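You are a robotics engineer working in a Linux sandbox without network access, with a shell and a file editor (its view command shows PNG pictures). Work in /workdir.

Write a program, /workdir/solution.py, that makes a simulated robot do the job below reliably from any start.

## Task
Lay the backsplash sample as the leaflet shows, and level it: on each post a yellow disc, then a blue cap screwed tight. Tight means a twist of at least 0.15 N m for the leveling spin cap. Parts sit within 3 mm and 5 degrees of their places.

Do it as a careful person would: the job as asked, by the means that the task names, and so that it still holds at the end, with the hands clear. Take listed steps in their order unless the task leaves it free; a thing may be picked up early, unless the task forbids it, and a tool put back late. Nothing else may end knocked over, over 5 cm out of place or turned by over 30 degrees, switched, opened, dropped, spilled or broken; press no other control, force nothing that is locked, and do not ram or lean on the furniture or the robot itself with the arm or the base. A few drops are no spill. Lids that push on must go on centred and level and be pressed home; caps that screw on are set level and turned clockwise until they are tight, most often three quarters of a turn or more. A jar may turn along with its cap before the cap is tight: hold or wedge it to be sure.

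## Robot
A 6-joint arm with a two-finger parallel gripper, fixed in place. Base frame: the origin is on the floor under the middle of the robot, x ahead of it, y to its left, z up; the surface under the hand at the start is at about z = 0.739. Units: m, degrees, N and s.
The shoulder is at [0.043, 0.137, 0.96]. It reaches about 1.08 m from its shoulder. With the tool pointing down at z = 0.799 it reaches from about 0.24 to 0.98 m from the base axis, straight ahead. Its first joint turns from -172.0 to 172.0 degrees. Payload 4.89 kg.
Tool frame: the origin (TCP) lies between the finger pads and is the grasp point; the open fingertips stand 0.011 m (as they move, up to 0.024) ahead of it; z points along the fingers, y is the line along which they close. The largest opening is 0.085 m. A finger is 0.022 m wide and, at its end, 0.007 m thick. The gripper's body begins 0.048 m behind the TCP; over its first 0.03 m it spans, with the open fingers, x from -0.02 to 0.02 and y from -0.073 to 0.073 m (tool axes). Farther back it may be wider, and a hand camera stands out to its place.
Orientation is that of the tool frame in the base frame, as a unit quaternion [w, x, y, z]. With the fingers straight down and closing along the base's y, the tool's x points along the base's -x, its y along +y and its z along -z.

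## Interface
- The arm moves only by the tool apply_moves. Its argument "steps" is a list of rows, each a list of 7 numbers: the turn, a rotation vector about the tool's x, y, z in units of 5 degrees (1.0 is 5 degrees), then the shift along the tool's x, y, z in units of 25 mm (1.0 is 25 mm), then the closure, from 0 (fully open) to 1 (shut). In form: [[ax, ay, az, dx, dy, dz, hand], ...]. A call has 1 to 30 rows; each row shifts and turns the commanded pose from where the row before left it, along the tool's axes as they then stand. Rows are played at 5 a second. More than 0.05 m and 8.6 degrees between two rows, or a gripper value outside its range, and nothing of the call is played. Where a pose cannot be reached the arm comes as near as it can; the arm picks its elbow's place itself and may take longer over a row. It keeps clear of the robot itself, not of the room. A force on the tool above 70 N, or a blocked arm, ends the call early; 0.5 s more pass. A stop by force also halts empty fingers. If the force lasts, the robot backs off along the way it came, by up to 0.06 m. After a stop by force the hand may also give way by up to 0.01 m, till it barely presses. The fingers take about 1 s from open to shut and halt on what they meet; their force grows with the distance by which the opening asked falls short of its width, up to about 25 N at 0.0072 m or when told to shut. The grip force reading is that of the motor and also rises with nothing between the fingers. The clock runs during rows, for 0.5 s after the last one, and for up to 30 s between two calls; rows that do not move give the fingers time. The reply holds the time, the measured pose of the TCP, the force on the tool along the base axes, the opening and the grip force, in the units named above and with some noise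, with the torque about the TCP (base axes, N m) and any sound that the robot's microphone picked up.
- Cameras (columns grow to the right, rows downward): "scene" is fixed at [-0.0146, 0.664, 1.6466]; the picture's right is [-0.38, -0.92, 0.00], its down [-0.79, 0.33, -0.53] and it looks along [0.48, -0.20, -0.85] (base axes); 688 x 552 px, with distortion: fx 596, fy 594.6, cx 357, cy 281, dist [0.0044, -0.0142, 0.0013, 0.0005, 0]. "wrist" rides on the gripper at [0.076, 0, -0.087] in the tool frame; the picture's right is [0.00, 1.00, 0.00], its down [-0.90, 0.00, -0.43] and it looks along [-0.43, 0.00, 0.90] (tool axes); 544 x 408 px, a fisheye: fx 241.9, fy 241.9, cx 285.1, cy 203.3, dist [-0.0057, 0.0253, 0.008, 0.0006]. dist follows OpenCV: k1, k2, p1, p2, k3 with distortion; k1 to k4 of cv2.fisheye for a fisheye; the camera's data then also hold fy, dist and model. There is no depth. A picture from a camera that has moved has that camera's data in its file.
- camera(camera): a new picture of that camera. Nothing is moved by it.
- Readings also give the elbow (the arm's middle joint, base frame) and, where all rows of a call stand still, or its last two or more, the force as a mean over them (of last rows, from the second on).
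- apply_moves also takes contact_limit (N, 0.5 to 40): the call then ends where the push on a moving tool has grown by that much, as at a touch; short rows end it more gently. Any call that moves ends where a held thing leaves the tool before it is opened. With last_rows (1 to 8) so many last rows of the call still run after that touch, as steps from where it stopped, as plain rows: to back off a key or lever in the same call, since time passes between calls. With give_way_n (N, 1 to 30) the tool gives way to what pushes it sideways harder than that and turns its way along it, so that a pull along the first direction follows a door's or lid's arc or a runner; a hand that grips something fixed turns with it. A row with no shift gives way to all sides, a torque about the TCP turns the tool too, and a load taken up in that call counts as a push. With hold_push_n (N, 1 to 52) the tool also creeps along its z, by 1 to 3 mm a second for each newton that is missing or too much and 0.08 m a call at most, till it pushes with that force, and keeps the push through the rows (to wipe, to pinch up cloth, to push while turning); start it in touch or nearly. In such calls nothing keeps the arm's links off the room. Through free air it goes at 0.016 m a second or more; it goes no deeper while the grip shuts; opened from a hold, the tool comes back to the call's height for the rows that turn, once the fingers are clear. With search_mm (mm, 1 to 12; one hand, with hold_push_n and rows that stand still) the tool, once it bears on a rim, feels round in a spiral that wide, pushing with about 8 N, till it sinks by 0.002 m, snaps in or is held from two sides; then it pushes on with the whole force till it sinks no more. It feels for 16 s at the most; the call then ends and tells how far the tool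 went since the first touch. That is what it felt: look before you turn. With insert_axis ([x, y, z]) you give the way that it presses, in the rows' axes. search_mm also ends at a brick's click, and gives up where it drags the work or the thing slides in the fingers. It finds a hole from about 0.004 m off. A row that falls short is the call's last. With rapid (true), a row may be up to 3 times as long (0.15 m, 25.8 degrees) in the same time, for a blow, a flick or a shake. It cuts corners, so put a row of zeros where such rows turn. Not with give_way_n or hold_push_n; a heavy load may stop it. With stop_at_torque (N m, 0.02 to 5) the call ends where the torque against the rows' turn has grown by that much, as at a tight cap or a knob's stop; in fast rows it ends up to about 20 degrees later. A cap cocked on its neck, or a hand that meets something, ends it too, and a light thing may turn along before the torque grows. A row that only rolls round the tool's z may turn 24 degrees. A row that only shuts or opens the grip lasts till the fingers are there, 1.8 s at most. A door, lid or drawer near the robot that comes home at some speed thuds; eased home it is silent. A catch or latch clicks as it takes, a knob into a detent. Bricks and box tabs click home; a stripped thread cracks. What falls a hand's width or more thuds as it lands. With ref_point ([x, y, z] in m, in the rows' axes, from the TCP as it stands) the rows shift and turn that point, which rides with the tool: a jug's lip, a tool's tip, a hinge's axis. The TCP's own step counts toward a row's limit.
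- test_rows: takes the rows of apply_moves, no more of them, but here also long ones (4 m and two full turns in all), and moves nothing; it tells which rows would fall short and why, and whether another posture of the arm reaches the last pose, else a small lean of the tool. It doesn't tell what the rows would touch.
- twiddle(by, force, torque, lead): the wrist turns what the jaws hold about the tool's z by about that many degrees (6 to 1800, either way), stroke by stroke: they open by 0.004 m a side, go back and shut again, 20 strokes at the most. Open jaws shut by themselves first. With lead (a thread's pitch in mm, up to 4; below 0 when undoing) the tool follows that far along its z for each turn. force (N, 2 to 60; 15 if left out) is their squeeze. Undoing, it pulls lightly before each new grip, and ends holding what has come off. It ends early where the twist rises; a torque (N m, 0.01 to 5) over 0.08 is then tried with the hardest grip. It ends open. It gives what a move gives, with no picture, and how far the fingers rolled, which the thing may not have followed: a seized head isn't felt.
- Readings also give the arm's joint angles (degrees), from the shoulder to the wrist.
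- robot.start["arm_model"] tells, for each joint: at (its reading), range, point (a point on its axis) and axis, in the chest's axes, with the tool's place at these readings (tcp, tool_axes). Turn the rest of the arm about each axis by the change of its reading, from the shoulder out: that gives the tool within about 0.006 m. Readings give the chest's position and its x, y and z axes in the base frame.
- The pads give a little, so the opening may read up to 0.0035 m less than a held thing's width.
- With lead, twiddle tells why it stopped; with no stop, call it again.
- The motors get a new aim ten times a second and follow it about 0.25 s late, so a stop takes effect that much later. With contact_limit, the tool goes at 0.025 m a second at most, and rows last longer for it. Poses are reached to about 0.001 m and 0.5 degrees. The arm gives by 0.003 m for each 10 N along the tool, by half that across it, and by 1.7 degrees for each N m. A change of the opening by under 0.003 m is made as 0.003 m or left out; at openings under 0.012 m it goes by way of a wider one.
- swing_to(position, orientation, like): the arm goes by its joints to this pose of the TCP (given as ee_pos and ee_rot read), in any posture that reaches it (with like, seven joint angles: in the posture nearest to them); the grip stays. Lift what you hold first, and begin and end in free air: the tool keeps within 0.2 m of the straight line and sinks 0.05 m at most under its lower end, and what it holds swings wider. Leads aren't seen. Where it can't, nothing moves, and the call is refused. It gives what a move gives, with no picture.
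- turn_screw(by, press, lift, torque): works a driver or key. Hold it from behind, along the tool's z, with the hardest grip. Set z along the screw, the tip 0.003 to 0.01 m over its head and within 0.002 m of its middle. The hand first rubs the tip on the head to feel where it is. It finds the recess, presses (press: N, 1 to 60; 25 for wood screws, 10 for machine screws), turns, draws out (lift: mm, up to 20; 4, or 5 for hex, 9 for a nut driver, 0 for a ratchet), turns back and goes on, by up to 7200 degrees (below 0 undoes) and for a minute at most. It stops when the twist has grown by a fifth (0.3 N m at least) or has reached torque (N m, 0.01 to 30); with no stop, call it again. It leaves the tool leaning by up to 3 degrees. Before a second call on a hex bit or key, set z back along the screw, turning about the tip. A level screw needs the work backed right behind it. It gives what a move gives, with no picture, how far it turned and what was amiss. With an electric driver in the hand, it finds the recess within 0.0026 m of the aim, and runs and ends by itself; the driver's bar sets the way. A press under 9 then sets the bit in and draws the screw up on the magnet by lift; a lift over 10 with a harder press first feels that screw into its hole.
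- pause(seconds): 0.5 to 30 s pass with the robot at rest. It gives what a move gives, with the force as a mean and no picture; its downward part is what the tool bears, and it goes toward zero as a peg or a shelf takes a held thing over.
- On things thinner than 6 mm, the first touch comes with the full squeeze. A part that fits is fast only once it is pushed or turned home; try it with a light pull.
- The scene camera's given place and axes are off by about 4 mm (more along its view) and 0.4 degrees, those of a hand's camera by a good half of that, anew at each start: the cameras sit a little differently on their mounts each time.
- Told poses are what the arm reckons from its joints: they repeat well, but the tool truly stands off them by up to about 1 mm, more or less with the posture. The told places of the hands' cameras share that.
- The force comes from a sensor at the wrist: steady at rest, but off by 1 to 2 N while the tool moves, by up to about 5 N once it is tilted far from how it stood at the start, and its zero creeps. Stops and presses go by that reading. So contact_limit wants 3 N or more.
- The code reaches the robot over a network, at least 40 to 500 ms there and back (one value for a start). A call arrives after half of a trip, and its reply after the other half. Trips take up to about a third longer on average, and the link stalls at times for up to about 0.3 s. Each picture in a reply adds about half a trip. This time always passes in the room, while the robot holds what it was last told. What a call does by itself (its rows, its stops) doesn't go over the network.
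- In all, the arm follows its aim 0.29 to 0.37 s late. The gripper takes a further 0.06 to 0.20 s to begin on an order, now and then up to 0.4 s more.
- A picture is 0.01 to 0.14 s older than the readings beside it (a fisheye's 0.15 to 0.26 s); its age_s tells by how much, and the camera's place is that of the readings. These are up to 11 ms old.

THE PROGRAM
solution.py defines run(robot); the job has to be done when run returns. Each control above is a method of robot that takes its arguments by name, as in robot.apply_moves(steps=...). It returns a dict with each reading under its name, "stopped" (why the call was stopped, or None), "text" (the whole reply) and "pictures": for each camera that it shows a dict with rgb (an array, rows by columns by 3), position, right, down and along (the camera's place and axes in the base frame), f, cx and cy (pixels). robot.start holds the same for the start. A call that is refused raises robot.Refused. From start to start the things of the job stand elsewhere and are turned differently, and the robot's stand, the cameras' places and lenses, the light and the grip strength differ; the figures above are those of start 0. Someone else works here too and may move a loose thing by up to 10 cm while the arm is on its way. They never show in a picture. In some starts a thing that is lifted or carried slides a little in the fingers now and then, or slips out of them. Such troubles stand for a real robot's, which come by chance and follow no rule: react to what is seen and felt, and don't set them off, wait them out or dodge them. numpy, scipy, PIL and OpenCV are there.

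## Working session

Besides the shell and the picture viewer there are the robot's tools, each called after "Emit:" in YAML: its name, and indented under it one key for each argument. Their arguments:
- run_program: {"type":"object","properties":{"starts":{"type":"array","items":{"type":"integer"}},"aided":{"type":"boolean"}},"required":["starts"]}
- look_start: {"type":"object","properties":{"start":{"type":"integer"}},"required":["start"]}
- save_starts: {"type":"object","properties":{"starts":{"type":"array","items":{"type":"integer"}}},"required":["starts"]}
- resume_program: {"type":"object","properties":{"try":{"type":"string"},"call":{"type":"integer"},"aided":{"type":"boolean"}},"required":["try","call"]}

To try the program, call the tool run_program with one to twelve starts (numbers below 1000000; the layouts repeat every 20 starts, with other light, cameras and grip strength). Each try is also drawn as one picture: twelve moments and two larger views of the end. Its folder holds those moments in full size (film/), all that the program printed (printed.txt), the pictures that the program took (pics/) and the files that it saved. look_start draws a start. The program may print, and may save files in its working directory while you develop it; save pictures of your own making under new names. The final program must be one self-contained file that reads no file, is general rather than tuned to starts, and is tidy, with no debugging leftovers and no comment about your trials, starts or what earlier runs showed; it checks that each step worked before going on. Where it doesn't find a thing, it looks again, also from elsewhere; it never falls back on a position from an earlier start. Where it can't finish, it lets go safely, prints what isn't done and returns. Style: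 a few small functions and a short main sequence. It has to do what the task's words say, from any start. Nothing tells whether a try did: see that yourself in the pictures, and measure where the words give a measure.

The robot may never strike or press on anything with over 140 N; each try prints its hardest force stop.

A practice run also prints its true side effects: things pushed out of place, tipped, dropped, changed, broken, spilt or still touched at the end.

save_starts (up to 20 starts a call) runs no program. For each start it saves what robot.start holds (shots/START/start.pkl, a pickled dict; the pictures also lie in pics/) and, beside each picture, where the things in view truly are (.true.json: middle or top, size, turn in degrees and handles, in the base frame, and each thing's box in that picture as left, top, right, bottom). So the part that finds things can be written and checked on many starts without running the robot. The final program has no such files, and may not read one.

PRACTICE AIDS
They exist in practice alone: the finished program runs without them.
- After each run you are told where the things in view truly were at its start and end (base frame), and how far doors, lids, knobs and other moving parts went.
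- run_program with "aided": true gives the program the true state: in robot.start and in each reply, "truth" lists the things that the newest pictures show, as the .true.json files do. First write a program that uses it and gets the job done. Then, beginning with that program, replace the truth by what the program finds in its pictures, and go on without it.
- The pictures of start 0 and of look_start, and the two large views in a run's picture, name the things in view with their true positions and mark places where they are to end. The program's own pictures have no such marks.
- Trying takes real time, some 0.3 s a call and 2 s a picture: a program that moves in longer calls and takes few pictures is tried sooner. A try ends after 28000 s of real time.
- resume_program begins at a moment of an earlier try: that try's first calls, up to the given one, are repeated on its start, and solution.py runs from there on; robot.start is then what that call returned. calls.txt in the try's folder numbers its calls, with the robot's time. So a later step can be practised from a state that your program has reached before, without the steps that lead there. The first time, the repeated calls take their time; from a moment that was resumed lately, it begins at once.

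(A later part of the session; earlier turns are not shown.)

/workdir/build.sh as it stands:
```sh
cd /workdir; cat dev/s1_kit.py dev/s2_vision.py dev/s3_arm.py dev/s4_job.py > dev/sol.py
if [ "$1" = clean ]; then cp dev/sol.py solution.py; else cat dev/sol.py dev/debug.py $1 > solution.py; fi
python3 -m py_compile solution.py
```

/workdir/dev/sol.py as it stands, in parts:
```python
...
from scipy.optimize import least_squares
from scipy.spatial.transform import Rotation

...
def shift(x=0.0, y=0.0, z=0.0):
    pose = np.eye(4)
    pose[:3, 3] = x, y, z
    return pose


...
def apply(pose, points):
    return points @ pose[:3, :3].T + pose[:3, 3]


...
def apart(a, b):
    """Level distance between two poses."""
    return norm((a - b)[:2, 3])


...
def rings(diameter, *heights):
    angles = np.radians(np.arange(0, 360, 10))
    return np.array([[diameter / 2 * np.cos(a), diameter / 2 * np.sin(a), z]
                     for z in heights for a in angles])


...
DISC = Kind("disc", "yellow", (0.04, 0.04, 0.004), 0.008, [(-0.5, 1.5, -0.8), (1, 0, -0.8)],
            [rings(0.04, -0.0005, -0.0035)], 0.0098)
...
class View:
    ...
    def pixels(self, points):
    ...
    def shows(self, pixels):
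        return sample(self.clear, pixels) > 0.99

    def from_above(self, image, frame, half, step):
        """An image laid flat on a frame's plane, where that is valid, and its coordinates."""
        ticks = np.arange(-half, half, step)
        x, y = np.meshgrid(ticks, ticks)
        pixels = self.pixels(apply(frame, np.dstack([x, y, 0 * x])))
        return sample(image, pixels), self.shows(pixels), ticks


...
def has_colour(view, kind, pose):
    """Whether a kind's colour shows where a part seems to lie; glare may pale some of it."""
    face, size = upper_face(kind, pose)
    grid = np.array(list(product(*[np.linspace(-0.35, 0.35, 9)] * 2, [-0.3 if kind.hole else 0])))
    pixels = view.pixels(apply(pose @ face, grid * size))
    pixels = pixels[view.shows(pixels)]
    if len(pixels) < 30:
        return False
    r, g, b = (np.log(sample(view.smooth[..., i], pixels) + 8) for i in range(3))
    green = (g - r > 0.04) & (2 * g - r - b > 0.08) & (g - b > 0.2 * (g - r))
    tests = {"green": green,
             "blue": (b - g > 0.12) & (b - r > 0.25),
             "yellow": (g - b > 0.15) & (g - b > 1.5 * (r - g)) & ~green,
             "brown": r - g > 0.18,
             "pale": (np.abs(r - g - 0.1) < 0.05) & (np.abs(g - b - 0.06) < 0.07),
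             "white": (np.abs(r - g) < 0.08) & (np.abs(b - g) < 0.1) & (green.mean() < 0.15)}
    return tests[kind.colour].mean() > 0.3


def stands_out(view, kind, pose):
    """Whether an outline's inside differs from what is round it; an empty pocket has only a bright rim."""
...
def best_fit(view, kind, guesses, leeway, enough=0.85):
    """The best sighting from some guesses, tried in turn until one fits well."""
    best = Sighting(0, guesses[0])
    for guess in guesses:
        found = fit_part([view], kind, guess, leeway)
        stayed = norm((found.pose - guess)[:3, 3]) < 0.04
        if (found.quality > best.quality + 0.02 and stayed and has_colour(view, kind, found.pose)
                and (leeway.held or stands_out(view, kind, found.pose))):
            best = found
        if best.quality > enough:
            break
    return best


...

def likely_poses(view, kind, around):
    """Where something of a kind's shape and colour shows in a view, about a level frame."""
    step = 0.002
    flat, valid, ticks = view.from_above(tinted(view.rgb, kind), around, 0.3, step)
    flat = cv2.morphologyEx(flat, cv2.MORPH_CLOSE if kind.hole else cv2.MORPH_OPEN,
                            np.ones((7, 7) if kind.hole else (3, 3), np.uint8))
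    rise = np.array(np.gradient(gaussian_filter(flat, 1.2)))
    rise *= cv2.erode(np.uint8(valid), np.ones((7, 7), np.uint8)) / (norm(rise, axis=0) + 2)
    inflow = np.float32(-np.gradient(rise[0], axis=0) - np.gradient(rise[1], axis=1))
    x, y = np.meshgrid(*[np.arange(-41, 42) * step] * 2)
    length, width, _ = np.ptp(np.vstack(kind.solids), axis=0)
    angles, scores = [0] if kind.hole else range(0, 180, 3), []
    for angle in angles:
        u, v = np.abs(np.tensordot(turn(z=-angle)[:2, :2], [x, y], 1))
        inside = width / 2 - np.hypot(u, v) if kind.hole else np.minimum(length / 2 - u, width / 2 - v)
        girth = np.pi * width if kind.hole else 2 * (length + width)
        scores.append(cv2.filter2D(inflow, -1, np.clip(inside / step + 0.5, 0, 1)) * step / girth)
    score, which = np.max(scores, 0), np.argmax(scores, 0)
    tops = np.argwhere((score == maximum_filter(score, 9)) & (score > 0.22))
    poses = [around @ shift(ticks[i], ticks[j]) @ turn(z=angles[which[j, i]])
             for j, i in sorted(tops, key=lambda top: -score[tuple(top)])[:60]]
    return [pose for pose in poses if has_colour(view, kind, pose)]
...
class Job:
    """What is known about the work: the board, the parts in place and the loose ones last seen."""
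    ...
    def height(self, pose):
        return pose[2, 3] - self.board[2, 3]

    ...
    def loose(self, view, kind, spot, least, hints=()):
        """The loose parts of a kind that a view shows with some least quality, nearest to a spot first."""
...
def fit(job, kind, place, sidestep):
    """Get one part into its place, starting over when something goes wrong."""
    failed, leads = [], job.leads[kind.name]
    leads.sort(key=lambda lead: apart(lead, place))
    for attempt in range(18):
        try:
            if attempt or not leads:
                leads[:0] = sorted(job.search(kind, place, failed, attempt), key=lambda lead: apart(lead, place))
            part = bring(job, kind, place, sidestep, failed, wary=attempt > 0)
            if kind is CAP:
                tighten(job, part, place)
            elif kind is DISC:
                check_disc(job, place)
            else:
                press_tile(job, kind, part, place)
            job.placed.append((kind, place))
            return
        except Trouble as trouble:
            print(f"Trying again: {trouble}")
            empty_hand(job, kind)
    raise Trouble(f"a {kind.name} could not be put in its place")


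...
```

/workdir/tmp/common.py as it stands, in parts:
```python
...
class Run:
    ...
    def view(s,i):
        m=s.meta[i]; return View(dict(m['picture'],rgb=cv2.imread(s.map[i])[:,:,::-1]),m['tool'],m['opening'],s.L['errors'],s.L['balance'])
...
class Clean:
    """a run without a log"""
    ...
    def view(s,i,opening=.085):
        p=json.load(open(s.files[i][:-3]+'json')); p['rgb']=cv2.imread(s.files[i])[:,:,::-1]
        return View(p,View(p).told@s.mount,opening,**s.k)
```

View /workdir/tmp/a.png

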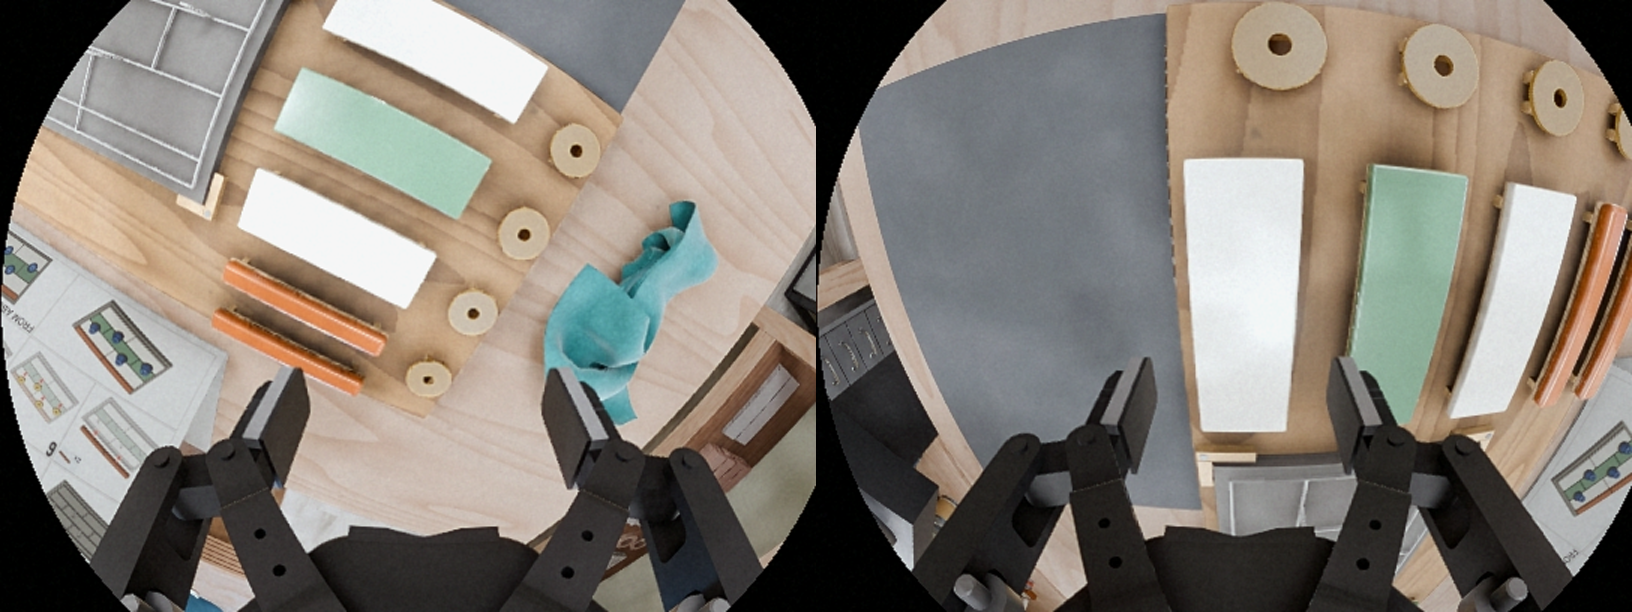

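```bash
cd /workdir && python3 - <<'E'
p='dev/s2_vision.py'; s=open(p).read()
s=s.replace('''"yellow": (g - b > 0.15) & (g - b > 1.5 * (r - g)) & ~green,''','''"yellow": (g - b > 0.04) & (g - b > 0.9 * (r - g)) & ~green,''')
old='''        if (found.quality > best.quality + 0.02 and stayed and has_colour(view, kind, found.pose)
                and (leeway.held or stands_out(view, kind, found.pose))):
'''
new='''        sure = leeway.held or kind is DISC and found.quality > 0.8  # a sheen may give a disc the look of wood
        if (found.quality > best.quality + 0.02 and stayed and has_colour(view, kind, found.pose)
                and (sure or stands_out(view, kind, found.pose))):
'''
assert old in s; s=s.replace(old,new)
old='''def likely_poses(view, kind, around):'''
new='''def roundness(view, kind, around, step):
    """For each spot of a level frame, how well edges of any colour trace a rim and a hole round it."""
    edges = 0
    for channel in range(3):
        flat, valid, _ = view.from_above(view.rgb[..., channel], around, 0.3, step)
        dy, dx = np.gradient(gaussian_filter(flat, 0.7)) * valid
        edges = edges + (dx + 1j * dy) ** 2
    spokes = np.add.outer(1j * np.arange(-14, 15), np.arange(-14, 15))
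    circles = [np.exp(-(np.abs(spokes) - size / 2 / step) ** 2) for size in (kind.size[0], kind.hole)]
    return np.min([fftconvolve(edges / (np.abs(edges) + 20), circle * np.exp(-2j * np.angle(spokes)), "same").real
                   / circle.sum() for circle in circles], 0)


def likely_poses(view, kind, around):'''
s=s.replace(old,new)
old='''    score, which = np.max(scores, 0), np.argmax(scores, 0)
'''
new=old+'''    if kind is DISC:
        score = np.maximum(score, roundness(view, kind, around, step))
'''
s=s.replace(old,new); open(p,'w').write(s)
p='dev/s1_kit.py'; s=open(p).read()
s=s.replace('from scipy.spatial.transform','from scipy.signal import fftconvolve\nfrom scipy.spatial.transform'); open(p,'w').write(s)
E
sh build.sh clean; cp bak/clean_v4.py solution.py; cd tmp; cat > t16.py <<'E'
from common import *
import sol
from multiprocessing import Pool
r=Clean('28.134'); k=DISC
T=[shift(*p) for p in ([0.231, 0.695, 0.77],[0.289, 0.743, 0.77],[0.347, 0.79, 0.77],[0.405, 0.838, 0.77])]
j=Job.__new__(Job); j.board=r.B; j.placed=[]
def one(i):
    v=r.view(i); got=[]; f0=sol.fit_loose
    def f(v,k,g): s=f0(v,k,g); got.append((g,s)); return s
    sol.fit_loose=f; t=time.process_time(); j.loose(v,k,v.tool,.7); t=time.process_time()-t; sol.fit_loose=f0
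    A=shift(*v.tool[:2,3],r.B[2,3]+.003); R=maximum_filter(roundness(v,k,A,.002),9); out=[]
    for p in T:
        if apart(p,v.pose)<1.2*j.height(v.pose) and v.shows(v.pixels(apply(p,rings(.04,0)))).all():
            a,b=(((p-A)[:2,3]+.3)/.002).round().astype(int).clip(0,299)
            out.append('%.2f(r%.2f)'%(max([s.quality for g,s in got if apart(s.pose,p)<.015]+[0]),R[b,a]))
    bad=['%.2f'%s.quality for g,s in got if s.quality>.55 and all(apart(s.pose,p)>.02 for p in T)]
    return i,out,bad,t
with Pool(2) as p: R=p.map(one,range(9,min(110,len(r.files))))
for i,o,b,t in R:
    if o or b: print(i,*o,'FALSE' if b else '',*b)
print('cpu',np.mean([x[3] for x in R]))
E
time OMP_NUM_THREADS=1 OPENBLAS_NUM_THREADS=1 python3 t16.py
```

```text
9 0.97(r0.77) 0.96(r0.77) 0.96(r0.79) 0.94(r0.74) 
11 0.89(r0.69) 0.83(r0.63) 
12 0.96(r0.75) 0.93(r0.68) 0.91(r0.65) 
20 0.92(r0.72) 0.91(r0.71) 0.86(r0.64) 
21 0.94(r0.69) 0.96(r0.76) 0.93(r0.73) 0.88(r0.67) 
26 0.00(r0.57) 0.94(r0.73) 0.92(r0.74) 
27 0.00(r0.60) 0.93(r0.77) 0.96(r0.78) 0.91(r0.76) 
32 0.90(r0.67) 0.90(r0.74) 0.98(r0.79) 
33 0.83(r0.64) 0.94(r0.75) 0.97(r0.78) 
35 0.86(r0.68) 0.94(r0.74) 
36 0.83(r0.65) 0.85(r0.70) 0.94(r0.74) 
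38 0.00(r0.45) 0.00(r0.45) 
42 0.96(r0.72) 0.94(r0.73) 0.97(r0.74) 0.96(r0.73) 
45 0.00(r0.11) 0.00(r0.59) 0.83(r0.68) 0.80(r0.69) 
47 0.97(r0.77) 0.98(r0.76) 0.98(r0.82) 
52 0.97(r0.73) 0.97(r0.69) 0.94(r0.71) 
53 0.98(r0.80) 0.98(r0.78) 0.95(r0.76) 0.94(r0.80) 
58 0.00(r0.55) 0.80(r0.60) 
59 0.97(r0.78) 0.97(r0.75) 0.95(r0.78) 0.95(r0.75) 
62 0.00(r0.43) 0.85(r0.63) 0.94(r0.74) 0.95(r0.79) 
64 0.98(r0.81) 0.98(r0.81) 
69 0.96(r0.77) 0.96(r0.80) 
70 0.97(r0.75) 0.95(r0.78) 0.94(r0.78) 
76 0.95(r0.78) 0.96(r0.76) 0.95(r0.77) 0.95(r0.73) 
79 0.80(r0.58) 0.89(r0.68) 0.96(r0.77) 0.89(r0.71) 
81 0.97(r0.80) 0.98(r0.81) 0.97(r0.82) 
86 0.97(r0.73) 0.93(r0.77) 
87 0.98(r0.78) 0.97(r0.73) 0.95(r0.76) 0.95(r0.78) 
88 0.86(r0.71) 0.94(r0.81) 
89 0.00(r0.50) 0.00(r0.54) 0.94(r0.64) 
90 0.96(r0.81) 0.99(r0.81) 0.96(r0.78) 
91 0.96(r0.77) 0.98(r0.80) 0.98(r0.82) 0.97(r0.78) 
92 0.98(r0.82) 0.96(r0.82) 
93 0.94(r0.71) 0.97(r0.76) 0.97(r0.80) 0.95(r0.70) 
96 0.00(r0.60) 0.89(r0.71) 0.87(r0.68) 
98 0.96(r0.78) 0.97(r0.80) 0.95(r0.78) 
103 0.97(r0.73) 0.96(r0.73) 0.96(r0.72) 
104 0.97(r0.77) 0.98(r0.72) 0.97(r0.76) 0.95(r0.77) 
109 0.00(r0.50) 
cpu 0.9780126573465344
real	1m3.704s
user	1m52.366s
sys	0m1.646s
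```

```bash
cd /workdir && cat build.sh && cat dev/s1_kit.py dev/s2_vision.py
```

```text
cd /workdir; cat dev/s1_kit.py dev/s2_vision.py dev/s3_arm.py dev/s4_job.py > dev/sol.py
if [ "$1" = clean ]; then cp dev/sol.py solution.py; else cat dev/sol.py dev/debug.py $1 > solution.py; fi
python3 -m py_compile solution.py
"""Lay the backsplash sample: nine tiles, then a disc and a tight cap on each post.

Poses are 4 x 4 matrices in metres. The board's frame lies in the middle of its ribs, on
the floor of the pockets, with x along the rows and y toward the liners. A part's frame
lies in the middle of its top, and the fingers close along its y.
"""
from collections import namedtuple
from contextlib import suppress
from itertools import product

import cv2
import numpy as np
from numpy.linalg import inv, norm
from scipy.ndimage import gaussian_filter, gaussian_filter1d, map_coordinates, maximum_filter
from scipy.optimize import least_squares
from scipy.signal import fftconvolve
from scipy.spatial.transform import Rotation


# ---------------------------------------------------------------- poses

def shift(x=0.0, y=0.0, z=0.0):
    pose = np.eye(4)
    pose[:3, 3] = x, y, z
    return pose


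def turn(x=0.0, y=0.0, z=0.0):
    """A turn by a rotation vector in degrees."""
    pose = np.eye(4)
    pose[:3, :3] = cv2.Rodrigues(np.radians([x, y, z]))[0]
    return pose


def nudge(values):
    """A shift and a turn from six numbers."""
    return shift(*values[:3]) @ turn(*values[3:6])


def apply(pose, points):
    return points @ pose[:3, :3].T + pose[:3, 3]


def rotvec(pose):
    return Rotation.from_matrix(pose[:3, :3]).as_rotvec(degrees=True)


def tilt(pose):
    """Degrees between a pose's z and its parent's."""
    return np.degrees(np.arccos(np.clip(pose[2, 2], -1, 1)))


def heading(pose):
    return np.degrees(np.arctan2(pose[1, 0], pose[0, 0]))


def skew(a, b):
    """Degrees by which one tile is turned against another; its two ends are alike."""
    return (heading(a) - heading(b) + 90) % 180 - 90


def apart(a, b):
    """Level distance between two poses."""
    return norm((a - b)[:2, 3])


def unit(vectors):
    return vectors / (norm(vectors, axis=-1, keepdims=True) + 1e-12)


DOWN = turn(y=180)


# ---------------------------------------------------------------- the kit

def slab(length, width, depth, radius=0.0015):
    """Corner points of a tile's glaze, which is rounded at its edges."""
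    points = []
    for sx, sy, around, up in product((-1, 1), (-1, 1), *[np.radians([0, 30, 60, 90])] * 2):
        x = sx * (length / 2 - radius + radius * np.cos(up) * np.cos(around))
        y = sy * (width / 2 - radius + radius * np.cos(up) * np.sin(around))
        points += [[x, y, radius * (np.sin(up) - 1)], [x, y, -depth]]
    return np.array(points)


def rings(diameter, *heights):
    angles = np.radians(np.arange(0, 360, 10))
    return np.array([[diameter / 2 * np.cos(a), diameter / 2 * np.sin(a), z]
                     for z in heights for a in angles])


# size: along x, along y, high; bite: how far below its top the fingertips take it;
# tints: mixes of red, green and blue in all of which it is high; solids: its convex pieces.
Kind = namedtuple("Kind", "name colour size bite tints solids hole")
WHITE = Kind("white tile", "white", (0.15, 0.05, 0.01), 0.0055, [(-0.3, 0, 0.8)],
             [slab(0.15, 0.05, 0.007)], 0)
GREEN = Kind("green tile", "green", (0.15, 0.05, 0.01), 0.0055, [(-1, 1.5, -0.5)],
             [slab(0.15, 0.05, 0.007)], 0)
HALF = Kind("half tile", "green", (0.05, 0.0735, 0.01), 0.0055, [(-1, 1.5, -0.5)],
            [slab(0.0497, 0.0732, 0.007)], 0)
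LINER = Kind("liner", "brown", (0.15, 0.02, 0.015), 0.009, [(1.3, -1.8, 0.7)],
             [slab(0.15, 0.02, 0.011, 0.0045)], 0)
DISC = Kind("disc", "yellow", (0.04, 0.04, 0.004), 0.008, [(-0.5, 1.5, -0.8), (1, 0, -0.8)],
            [rings(0.04, -0.0005, -0.0035)], 0.0098)
CAP = Kind("cap", "blue", (0.027, 0.027, 0.022), 0.013, [(-0.8, -0.2, 1)],
           [rings(0.0268, -0.0003, -0.018), rings(0.0357, -0.0183, -0.0217)], 0.0098)
KINDS = WHITE, GREEN, HALF, LINER, DISC, CAP

# A liner on its back shows only its unglazed foot; the frame of each in that of the other.
FOOT = LINER._replace(colour="pale", tints=[(0, 0, 0.45)], solids=[slab(0.15, 0.02, 0.004, 0.0002)])
UPTURNED = shift(z=-LINER.size[2]) @ turn(x=180)

RIB_TOP, TILE_TOP, DISC_TOP, LINER_TOP, CAP_TOP, POST_TOP = 0.0036, 0.01, 0.014, 0.015, 0.036, 0.038
RIBS = ([((-0.153, y), (0.153, y)) for y in (-0.091, -0.038, 0.015, 0.068, 0.091)]
        + [((x, -0.091), (x, 0.091)) for x in (-0.153, 0.153)]
        + [((x, -0.038), (x, 0.015)) for x in (-0.0765, 0.0765)]
        + [((0, -0.091), (0, -0.038)), ((0, 0.015), (0, 0.091))])
POSTS = [(-0.11475, -0.038), (-0.03825, 0.015), (0.03825, -0.038), (0.11475, 0.015)]
THREAD_PITCH = 0.003
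TIGHT = 0.23  # N m: the twist asked for, with a margin

# The leaflet's order: kind, place on the board, and the sidestep that takes a tile past the posts.
NEARER, FARTHER, ASKEW = shift(y=-0.004), shift(y=0.004), turn(z=5)
LEAFLET = [(WHITE, shift(-0.0765, -0.0645, TILE_TOP), NEARER),
           (WHITE, shift(0.0765, -0.0645, TILE_TOP), NEARER),
           (HALF, shift(-0.11475, -0.0115, TILE_TOP) @ turn(z=90), FARTHER),
           (GREEN, shift(0, -0.0115, TILE_TOP), ASKEW),
           (HALF, shift(0.11475, -0.0115, TILE_TOP) @ turn(z=90), NEARER),
           (WHITE, shift(-0.0765, 0.0415, TILE_TOP), FARTHER),
           (WHITE, shift(0.0765, 0.0415, TILE_TOP), FARTHER),
           (LINER, shift(-0.0765, 0.0795, LINER_TOP), shift()),
           (LINER, shift(0.0765, 0.0795, LINER_TOP), shift()),
           *[(DISC, shift(*post, DISC_TOP) @ turn(z=90), None) for post in POSTS],
           *[(CAP, shift(*post, CAP_TOP) @ turn(z=90), None) for post in POSTS]]


class Trouble(Exception):
    """A step did not work as planned."""


def fingertips(opening):
    """How far ahead of the TCP the fingertips stand; they swing on an arc."""
    return np.sqrt(0.0572 ** 2 - (opening / 2 - 0.006) ** 2) - 0.033


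# ---------------------------------------------------------------- pictures

Sighting = namedtuple("Sighting", "quality pose")


class View:
    """One picture, with the means to look up points of the room in it."""

    def __init__(self, picture, tool=None, opening=0.0, errors=np.zeros(8), balance=1.0):
        self.picture, self.tool, self.opening, self.errors = picture, tool, opening, errors
        glare = 255 * np.min(balance)  # what is overexposed has to stay white
        self.rgb = np.float32(np.minimum(picture["rgb"] * balance, glare))
        self.smooth = cv2.blur(self.rgb, (3, 3))
        self.told = shift(*picture["position"])
        axes = np.transpose([picture["right"], picture["down"], picture["along"]])
        self.told[:3, :3] = Rotation.from_matrix(axes).as_matrix()
        self.clear = self.unhidden()

    @property
    def pose(self):
        """The errors are six of the camera's mount and two of its picture's middle."""
        return self.told @ nudge(self.errors)

    def pixels(self, points):
        local, lens, k = apply(inv(self.pose), points), self.picture, self.picture["dist"]
        off_axis = norm(local[..., :2], axis=-1) + 1e-12
        if lens["model"] == "fisheye":
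            r = np.arctan2(off_axis, local[..., 2])
            r = r * np.polyval([*k[::-1], 1], r * r)
        else:
            r = np.minimum(off_axis / np.maximum(local[..., 2], 1e-3), 1.2)
            r = r * np.polyval([k[1], k[0], 1], r * r)
        flat = local[..., :2] * (r / off_axis)[..., None]
        return flat * [lens["f"], lens["fy"]] + [lens["cx"], lens["cy"]] + self.errors[6:]

    def unhidden(self):
        """1 where the picture shows the room, 0 on the gripper and outside the lens."""
        mask = np.zeros(self.rgb.shape[:2], np.float32)
        if self.tool is None:
            return mask + 1
        middle = round(self.picture["cx"]), round(self.picture["cy"])
        cv2.circle(mask, middle, round(1.14 * self.picture["f"]), 1, -1)
        tip, gap = fingertips(self.opening), self.opening / 2
        boxes = [((-0.038, 0.038), (-0.015, 0.015), (-0.08, -0.066))]
        for side in (-1, 1):
            boxes += [((-0.012, 0.012), (side * gap, side * (gap + 0.012)), (tip - 0.04, tip)),
                      ((-0.02, 0.02), (side * gap, side * 0.08), (-0.06, tip - 0.038))]
        for box in boxes:
            corners = self.pixels(apply(self.tool, np.array(list(product(*box)))))
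            cv2.fillConvexPoly(mask, cv2.convexHull(corners.astype(np.int32)), 0)
        return cv2.erode(mask, np.ones((5, 5), np.uint8), borderValue=0)

    def shows(self, pixels):
        return sample(self.clear, pixels) > 0.99

    def from_above(self, image, frame, half, step):
        """An image laid flat on a frame's plane, where that is valid, and its coordinates."""
        ticks = np.arange(-half, half, step)
        x, y = np.meshgrid(ticks, ticks)
        pixels = self.pixels(apply(frame, np.dstack([x, y, 0 * x])))
        return sample(image, pixels), self.shows(pixels), ticks


def sample(image, pixels):
    return map_coordinates(image, [pixels[..., 1], pixels[..., 0]], order=1)


def profiles_across(view, pixels, normals, reach):
    """Colours along short lines, at quarter pixels, and the offsets at which they lie."""
    offsets = np.arange(-reach - 3, reach + 3.1, 0.25)
    lines = pixels[:, None] + offsets[:, None] * normals[:, None]
    return np.dstack([sample(view.rgb[..., i], lines) for i in range(3)]), offsets


def peaks(profiles, offsets, order):
    """Offset and strength of each profile's best falling edge (order 1) or bright line (order 2)."""
    response = -gaussian_filter1d(profiles, 2 + 1.5 * order, axis=1, order=order) * 4 ** order
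    best = (response * np.exp(-0.5 * (offsets / offsets[12]) ** 2))[:, 12:-12].argmax(1) + 12
    rows = np.arange(len(best))
    for _ in range(2):
        best += np.argmax([response[rows, best + i] for i in (-1, 0, 1)], axis=0) - 1
    before, peak, after = (response[rows, best + i] for i in (-1, 0, 1))
    between = np.clip((after - before) / (4 * peak - 2 * before - 2 * after + 1e-9), -1, 1)
    return offsets[best] + 0.25 * between, np.where(peak >= np.maximum(before, after), peak, 0)


# ---------------------------------------------------------------- seeing the board

def match_board(view, around, half):
    """The likeliest rough pose of the board's ribs in a view, and its score up to 1."""
    step = 0.0025
    flat, valid, ticks = view.from_above(np.log(view.rgb.mean(2) + 20), around, half, step)
    lines = cv2.morphologyEx(flat, cv2.MORPH_TOPHAT, np.ones((5, 5), np.uint8))
    lines = gaussian_filter(np.minimum(lines, 0.2) * valid, 1.2)
    best = (-1, around)
    for angle in range(0, 360, 2):
        template = np.zeros((151, 151), np.float32)
        for rib in RIBS:
            ends = np.array(rib) @ turn(z=angle)[:2, :2].T / step + 75
            cv2.line(template, *np.round(ends * 16).astype(int), 1, shift=4)
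        template = gaussian_filter(template, 1.2) - gaussian_filter(template, 4)
        _, score, _, (i, j) = cv2.minMaxLoc(cv2.filter2D(lines, -1, template))
        score /= 0.2 * np.maximum(template, 0).sum()
        if score > best[0]:
            best = score, around @ shift(ticks[i], ticks[j], -RIB_TOP) @ turn(z=angle)
    return best


def rib_points():
    """Points along the ribs, the way each one runs, and the number of its rib."""
    rows = []
    for number, (a, b) in enumerate(np.array(RIBS)):
        for along in np.arange(0.008, norm(b - a) - 0.007, 0.004):
            rows.append([*(a + along * unit(b - a)), RIB_TOP, *unit(b - a), 0, number])
    rows = np.array(rows)
    return rows[:, :3], rows[:, 3:6], rows[:, 6]


def sight_ribs(view, board, reach):
    """The rib points that a view shows steeply: where they are seen, and whether they are."""
    points, ways, numbers = rib_points()
    pixels = view.pixels(apply(board, points))
    normals = unit(view.pixels(apply(board, points + 0.001 * ways)) - pixels) @ [[0, 1], [-1, 0]]
    rays = (inv(board) @ view.pose)[:3, 3] - points
    steep = np.abs(np.cross(rays, ways)[:, 2]) < 0.65 * rays[:, 2]
    colours, offsets = profiles_across(view, pixels, normals, reach)
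    offset, strength = peaks(np.log(colours.mean(2) + 20), offsets, 2)
    seen = pixels + offset[:, None] * normals
    aside = view.pixels(apply(board, points + np.cross(ways, [0, 0, 0.004]))) - pixels
    middle, *sides = sample(view.smooth.mean(2), np.array([seen, seen - aside, seen + aside]))
    found = (strength > 0.01) & (middle > 1.02 * np.maximum(*sides))  # unlike an edge, a rib outshines both sides
    use = steep & view.shows(pixels)
    return points[use], seen[use], normals[use], found[use], numbers[use]


def fit_board(views, board):
    """Refine the board's pose and the views' errors; the quality is that of the worst rib."""
    spread = np.array([0.02, 0.02, 0.02, 3, 0.003, 0.003, 0.005, 0.4, 0.4, 0.4, 1.5, 1.5])

    def placed(x):
        for view in views:
            view.errors = x[4:]
        return board @ shift(*x[:3]) @ turn(z=x[3])

    def misses(x):
        pose = placed(x)
        return np.concatenate([
            np.where(found, np.sum((view.pixels(apply(pose, points)) - seen) * normals, 1), 9)
            for view, (points, seen, normals, found, _) in zip(views, sightings)])

    x = np.zeros(12)
    for reach in (12, 6, 3, 2):
        sightings = [sight_ribs(view, placed(x), reach) for view in views]
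        x = least_squares(lambda x: np.r_[misses(x), 0.3 * x / spread], x, bounds=(-4 * spread, 4 * spread),
                          x_scale=spread, loss="soft_l1", f_scale=0.3).x
    fits, numbers = np.abs(misses(x)) < 1, np.concatenate([s[4] for s in sightings])
    return Sighting(min(fits[numbers == n].mean() for n in set(numbers)), placed(x))


def sight_board(view, rough):
    """The best fit of the board near a rough pose, whose height and way round are in doubt."""
    heights = np.linspace(-0.032, 0.032, 9) + RIB_TOP
    _, match = max((match_board(view, rough @ shift(z=z), 0.28) for z in heights), key=lambda m: m[0])
    flipped = match @ shift(y=-0.023) @ turn(z=180)
    return max((fit_board([view], pose) for pose in (match, flipped)), key=lambda found: found.quality)


def white_balance(view, board):
    """Gains that make the board's floor a neutral grey."""
    floor = np.array(list(product(np.linspace(-0.14, 0.14, 29), np.linspace(-0.08, 0.08, 17), [0])))
    pixels = view.pixels(apply(board, floor))
    grey = np.array([sample(view.rgb[..., i], pixels).mean() for i in range(3)])
    return grey.mean() / grey


# ---------------------------------------------------------------- seeing the parts

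# How far a fit seeks edges (pixels) and may stray from its guess (mm and degrees, in the
# part's axes), and whether the part is in the fingers, which hide some of its sides.
Leeway = namedtuple("Leeway", "reach spread held")
STILL = Leeway(3, (1.5, 0.5, 0.7, 0.3, 0.5, 0.5), True)
SLID = Leeway(8, (15, 0.5, 3, 0.3, 4, 0.5), True)
FLAT = Leeway(8, (30, 30, 15, 0.1, 0.1, 20), False)
FREE = Leeway(8, (30, 30, 15, 8, 8, 20), False)


def outline(view, kind, pose):
    """Points of a part's outline as a view sees it, and a point just beyond each."""
    eye = (inv(pose) @ view.pose)[:3, 3]
    ahead = unit(-eye)
    across = np.linalg.svd(ahead[None])[2][1:]

    def flatten(points):
        return np.float32((points - eye) @ across.T / ((points - eye) @ ahead)[:, None] * 1000)

    from_below = not kind.hole and eye[2] < -kind.size[2]  # then only the near side shows glaze
    solids = [solid[solid[:, 1] * eye[1] > 0] if from_below else solid for solid in kind.solids]
    hulls = [solid[cv2.convexHull(flatten(solid), returnPoints=False)[:, 0]] for solid in solids]
    points, outward = [], []
    for hull in hulls:
        sides = np.roll(hull, -1, 0) - hull
        ends = np.r_[0, np.cumsum(norm(np.cross(sides, ahead), axis=1))]
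        along = np.linspace(0, ends[-1], 60 if kind.hole else 140, endpoint=False)
        i = np.searchsorted(ends, along, side="right") - 1
        rim = hull[i] + sides[i] * ((along - ends[i]) / np.diff(ends)[i])[:, None]
        out = unit(np.cross(sides[i], rim - eye))
        out *= np.sign(np.sum(out * (rim - hull.mean(0)), 1))[:, None]
        others = [flatten(other) for other in hulls if other is not hull]
        free = [all(cv2.pointPolygonTest(o, p, False) < 0 for o in others) for p in flatten(rim)]
        points.append(rim[free])
        outward.append(out[free])
    if kind.hole and abs(ahead[2]) > 0.3:
        rim = rings(kind.hole, 0 if eye[2] > 0 else -kind.size[2])[::2]
        inward = -unit(rim * [1, 1, 0])
        sharp = (np.sum(inward * (rim - eye), 1) > 0) | (kind.size[2] > kind.hole)
        points.append(rim[sharp])
        outward.append(inward[sharp])
    return np.vstack(points), np.vstack(outward)


def tinted(colours, kind):
    """How much colours lean toward a kind's; brown and pale show in ratios rather than differences."""
    if kind.colour == "brown":
        colours = 100 * np.log(np.maximum(colours, 0.55 * colours[..., 1:2]) + 15)
    tint = np.min(colours @ np.float32(kind.tints).T, -1)
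    if kind.colour == "pale":  # its hue lies between those of white tiles and wood
        tint -= 400 * norm(np.diff(np.log(colours + 8)) + np.float32([0.11, 0.06]), axis=-1)
    return tint


def edges_near(view, kind, pixels, normals, reach):
    """Edges are sought in the kind's tint; those of a plain part, once near, in the colours that meet there."""
    colours, offsets = profiles_across(view, pixels, normals, reach)
    if reach > 3 or not kind.hole:
        return peaks(tinted(colours, kind), offsets, 1)
    inside, outside = (colours[:, np.abs(offsets - at) <= 0.75].mean(1) for at in (-2.25, 2.25))
    return peaks(np.sum(colours * unit(inside - outside)[:, None], 2), offsets, 1)


def sight_outline(view, kind, pose, bleed, reach):
    """A row for each shown point of an outline: its side, how clear its edge is, how far off
    that lies, and how the point moves with each unknown of the fit."""
    points, outward = outline(view, kind, pose)
    pixels = view.pixels(apply(pose, points))
    shown = view.shows(pixels)
    if shown.mean() < 0.3:
        return np.empty((0, 10))
    points, outward, pixels = points[shown], outward[shown], pixels[shown]
    normals = unit(view.pixels(apply(pose, points + 1e-4 * outward)) - pixels)
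    offset, strength = edges_near(view, kind, pixels + bleed * normals, normals, reach)
    trust = np.clip(strength / np.clip(0.4 * np.percentile(strength, 80), 3, 8), 0, 1) ** 2
    slopes = [np.sum((view.pixels(apply(pose @ nudge(0.1 * step), points)) - pixels) * normals, 1) * 10
              for step in np.diag(fit_units(kind))]
    x, y, _ = (outward @ upper_face(kind, pose)[0][:3, :3]).T
    sides = np.round(np.arctan2(y, x) / (np.pi / 2)) % 4
    sides[norm(points[:, :2], axis=1) < kind.hole] = 4
    return np.column_stack([sides, trust, offset, *slopes, np.ones(len(points))])


def fit_units(kind):
    return np.array([0.001, 0.001, 0.001, 1, 1, 0 if kind.hole else 1])


def fit_part(views, kind, guess, leeway):
    """Pull a part's outline onto the edges in some views; the quality is the share that fits.

    The unknowns are six of the pose and the pixels by which its colour bleeds outward.
    """
    pose, moved = guess, np.zeros(7)
    stiffness = np.diag(3 / np.square([*leeway.spread, 0.15 if kind.hole else 0.5]))
    for reach in np.minimum((8, 6, 4, 3, 2, 2), leeway.reach):
        rows = np.vstack([sight_outline(view, kind, pose, moved[6], reach) for view in views])
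        if not len(rows):
            return Sighting(0, guess)
        sides, trust, offset, slopes = rows[:, 0].astype(int), rows[:, 1], rows[:, 2], rows[:, 3:]
        weight, change = trust * len(sides) / (2 * np.bincount(sides)[sides] + len(sides) / 8), np.zeros(7)
        for slack in (reach, reach / 2, reach / 4, reach / 5):
            weighted = slopes.T * weight / (1 + ((offset - slopes @ change) / slack) ** 2)
            change = np.linalg.solve(weighted @ slopes + stiffness, weighted @ offset - stiffness @ moved)
        pose, moved = pose @ nudge(change[:6] * fit_units(kind)), moved + change
    fits = trust * np.exp(-0.5 * (offset - slopes @ change) ** 2)
    score = {side: fits[sides == side].mean() for side in range(5) if np.sum(sides == side) > 2}
    around = [score.get(side, 0) for side in range(4)]
    weakest = min(max(around[::2]) if leeway.held else min(around), score.get(4, 1))
    return Sighting(min(fits.mean(), 0.3 + weakest), pose)


def upper_face(kind, part):
    """The frame of the face that a tile turns up, in its own frame, and its size seen that way."""
    roll = 0 if kind.hole else 90 * round(np.degrees(np.arctan2(-part[2, 1], part[2, 2])) / 90)
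    length, width, height = kind.size
    size = (length, height, width) if roll % 180 else kind.size
    return shift(z=-height / 2) @ turn(x=roll) @ shift(z=size[2] / 2), size


def has_colour(view, kind, pose):
    """Whether a kind's colour shows where a part seems to lie; glare may pale some of it."""
    face, size = upper_face(kind, pose)
    grid = np.array(list(product(*[np.linspace(-0.35, 0.35, 9)] * 2, [-0.3 if kind.hole else 0])))
    pixels = view.pixels(apply(pose @ face, grid * size))
    pixels = pixels[view.shows(pixels)]
    if len(pixels) < 30:
        return False
    r, g, b = (np.log(sample(view.smooth[..., i], pixels) + 8) for i in range(3))
    green = (g - r > 0.04) & (2 * g - r - b > 0.08) & (g - b > 0.2 * (g - r))
    tests = {"green": green,
             "blue": (b - g > 0.12) & (b - r > 0.25),
             "yellow": (g - b > 0.04) & (g - b > 0.9 * (r - g)) & ~green,
             "brown": r - g > 0.18,
             "pale": (np.abs(r - g - 0.1) < 0.05) & (np.abs(g - b - 0.06) < 0.07),
             "white": (np.abs(r - g) < 0.08) & (np.abs(b - g) < 0.1) & (green.mean() < 0.15)}
    return tests[kind.colour].mean() > 0.3


def stands_out(view, kind, pose):
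    """Whether an outline's inside differs from what is round it; an empty pocket has only a bright rim."""
    points, outward = outline(view, kind, pose)
    pixels = view.pixels(apply(pose, points - np.multiply.outer([-4, 0, 1, 2, 4, 10], outward) / 1000))
    pixels = pixels[:, view.shows(pixels).all(0)]
    colours = np.dstack([sample(view.rgb[..., i], pixels) for i in range(3)])
    outside, *rim, inside, middle = tinted(colours, kind)
    hollow = kind is WHITE and np.sum(middle < 0.85 * np.max(rim, 0)) > len(middle) / 2
    return not hollow and np.sum(inside - outside > (18 if kind.hole else 10)) > len(inside) / 2


def best_fit(view, kind, guesses, leeway, enough=0.85):
    """The best sighting from some guesses, tried in turn until one fits well."""
    best = Sighting(0, guesses[0])
    for guess in guesses:
        found = fit_part([view], kind, guess, leeway)
        stayed = norm((found.pose - guess)[:3, 3]) < 0.04
        sure = leeway.held or kind is DISC and found.quality > 0.8  # a sheen may give a disc the look of wood
        if (found.quality > best.quality + 0.02 and stayed and has_colour(view, kind, found.pose)
                and (sure or stands_out(view, kind, found.pose))):
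            best = found
        if best.quality > enough:
            break
    return best


def ways_to_lie(kind):
    """The turns by which a part may have tipped over."""
    if kind is CAP:
        tips = [*product((30,), range(0, 360, 90)), *product((104,), range(0, 360, 45)), (180, 0)]
        return [turn(z=way) @ turn(y=tip) for tip, way in tips]
    if kind is LINER:
        return [turn(x=90), turn(x=-90)]
    return [turn(x=20), turn(x=-20), turn(y=12), turn(y=-12)]


def foot_first(view, liner):
    """A liner on its side, mirrored if need be so that its pale foot lies where the view has it."""
    foot = np.array([[x, 0.01 * np.sign(liner[2, 1]), -0.013] for x in np.linspace(-0.06, 0.06, 25)])
    return max(liner, liner @ shift(z=-0.011) @ turn(y=180),
               key=lambda pose: sample(view.rgb[..., 1], view.pixels(apply(pose, foot))).mean())


def fit_loose(view, kind, guess):
    """The best sighting of a loose part near a guess: lying flat, unless tipped fits clearly better."""
    top = shift(z=kind.size[2] / 2)
    middle = shift(*(guess @ inv(top))[:3, 3]) @ turn(z=heading(guess))
    flat = best_fit(view, kind, [shift(z=z) @ middle @ top for z in (0, -0.012, 0.012)], FLAT)
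    tipped = [middle @ way @ top for way in ways_to_lie(kind)]
    glaze = kind._replace(tints=[(1.2, -1.5, 0.3)]) if kind is LINER else kind  # blind to the pale foot
    free = best_fit(view, glaze, [flat.pose, guess] + tipped, FREE)
    streak = kind is DISC and abs(unit((inv(free.pose) @ view.pose)[:3, 3])[2]) < 0.48  # seen edge-on
    if streak or free.quality < flat.quality + 0.08:
        return flat
    return free._replace(pose=foot_first(view, free.pose)) if kind is LINER and tilt(free.pose) > 60 else free


def roundness(view, kind, around, step):
    """For each spot of a level frame, how well edges of any colour trace a rim and a hole round it."""
    edges = 0
    for channel in range(3):
        flat, valid, _ = view.from_above(view.rgb[..., channel], around, 0.3, step)
        dy, dx = np.gradient(gaussian_filter(flat, 0.7)) * valid
        edges = edges + (dx + 1j * dy) ** 2
    spokes = np.add.outer(1j * np.arange(-14, 15), np.arange(-14, 15))
    circles = [np.exp(-(np.abs(spokes) - size / 2 / step) ** 2) for size in (kind.size[0], kind.hole)]
    return np.min([fftconvolve(edges / (np.abs(edges) + 20), circle * np.exp(-2j * np.angle(spokes)), "same").real
                   / circle.sum() for circle in circles], 0)


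def likely_poses(view, kind, around):
    """Where something of a kind's shape and colour shows in a view, about a level frame."""
    step = 0.002
    flat, valid, ticks = view.from_above(tinted(view.rgb, kind), around, 0.3, step)
    flat = cv2.morphologyEx(flat, cv2.MORPH_CLOSE if kind.hole else cv2.MORPH_OPEN,
                            np.ones((7, 7) if kind.hole else (3, 3), np.uint8))
    rise = np.array(np.gradient(gaussian_filter(flat, 1.2)))
    rise *= cv2.erode(np.uint8(valid), np.ones((7, 7), np.uint8)) / (norm(rise, axis=0) + 2)
    inflow = np.float32(-np.gradient(rise[0], axis=0) - np.gradient(rise[1], axis=1))
    x, y = np.meshgrid(*[np.arange(-41, 42) * step] * 2)
    length, width, _ = np.ptp(np.vstack(kind.solids), axis=0)
    angles, scores = [0] if kind.hole else range(0, 180, 3), []
    for angle in angles:
        u, v = np.abs(np.tensordot(turn(z=-angle)[:2, :2], [x, y], 1))
        inside = width / 2 - np.hypot(u, v) if kind.hole else np.minimum(length / 2 - u, width / 2 - v)
        girth = np.pi * width if kind.hole else 2 * (length + width)
        scores.append(cv2.filter2D(inflow, -1, np.clip(inside / step + 0.5, 0, 1)) * step / girth)
    score, which = np.max(scores, 0), np.argmax(scores, 0)
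    if kind is DISC:
        score = np.maximum(score, roundness(view, kind, around, step))
    tops = np.argwhere((score == maximum_filter(score, 9)) & (score > 0.22))
    poses = [around @ shift(ticks[i], ticks[j]) @ turn(z=angles[which[j, i]])
             for j, i in sorted(tops, key=lambda top: -score[tuple(top)])[:60]]
    return [pose for pose in poses if has_colour(view, kind, pose)]
```

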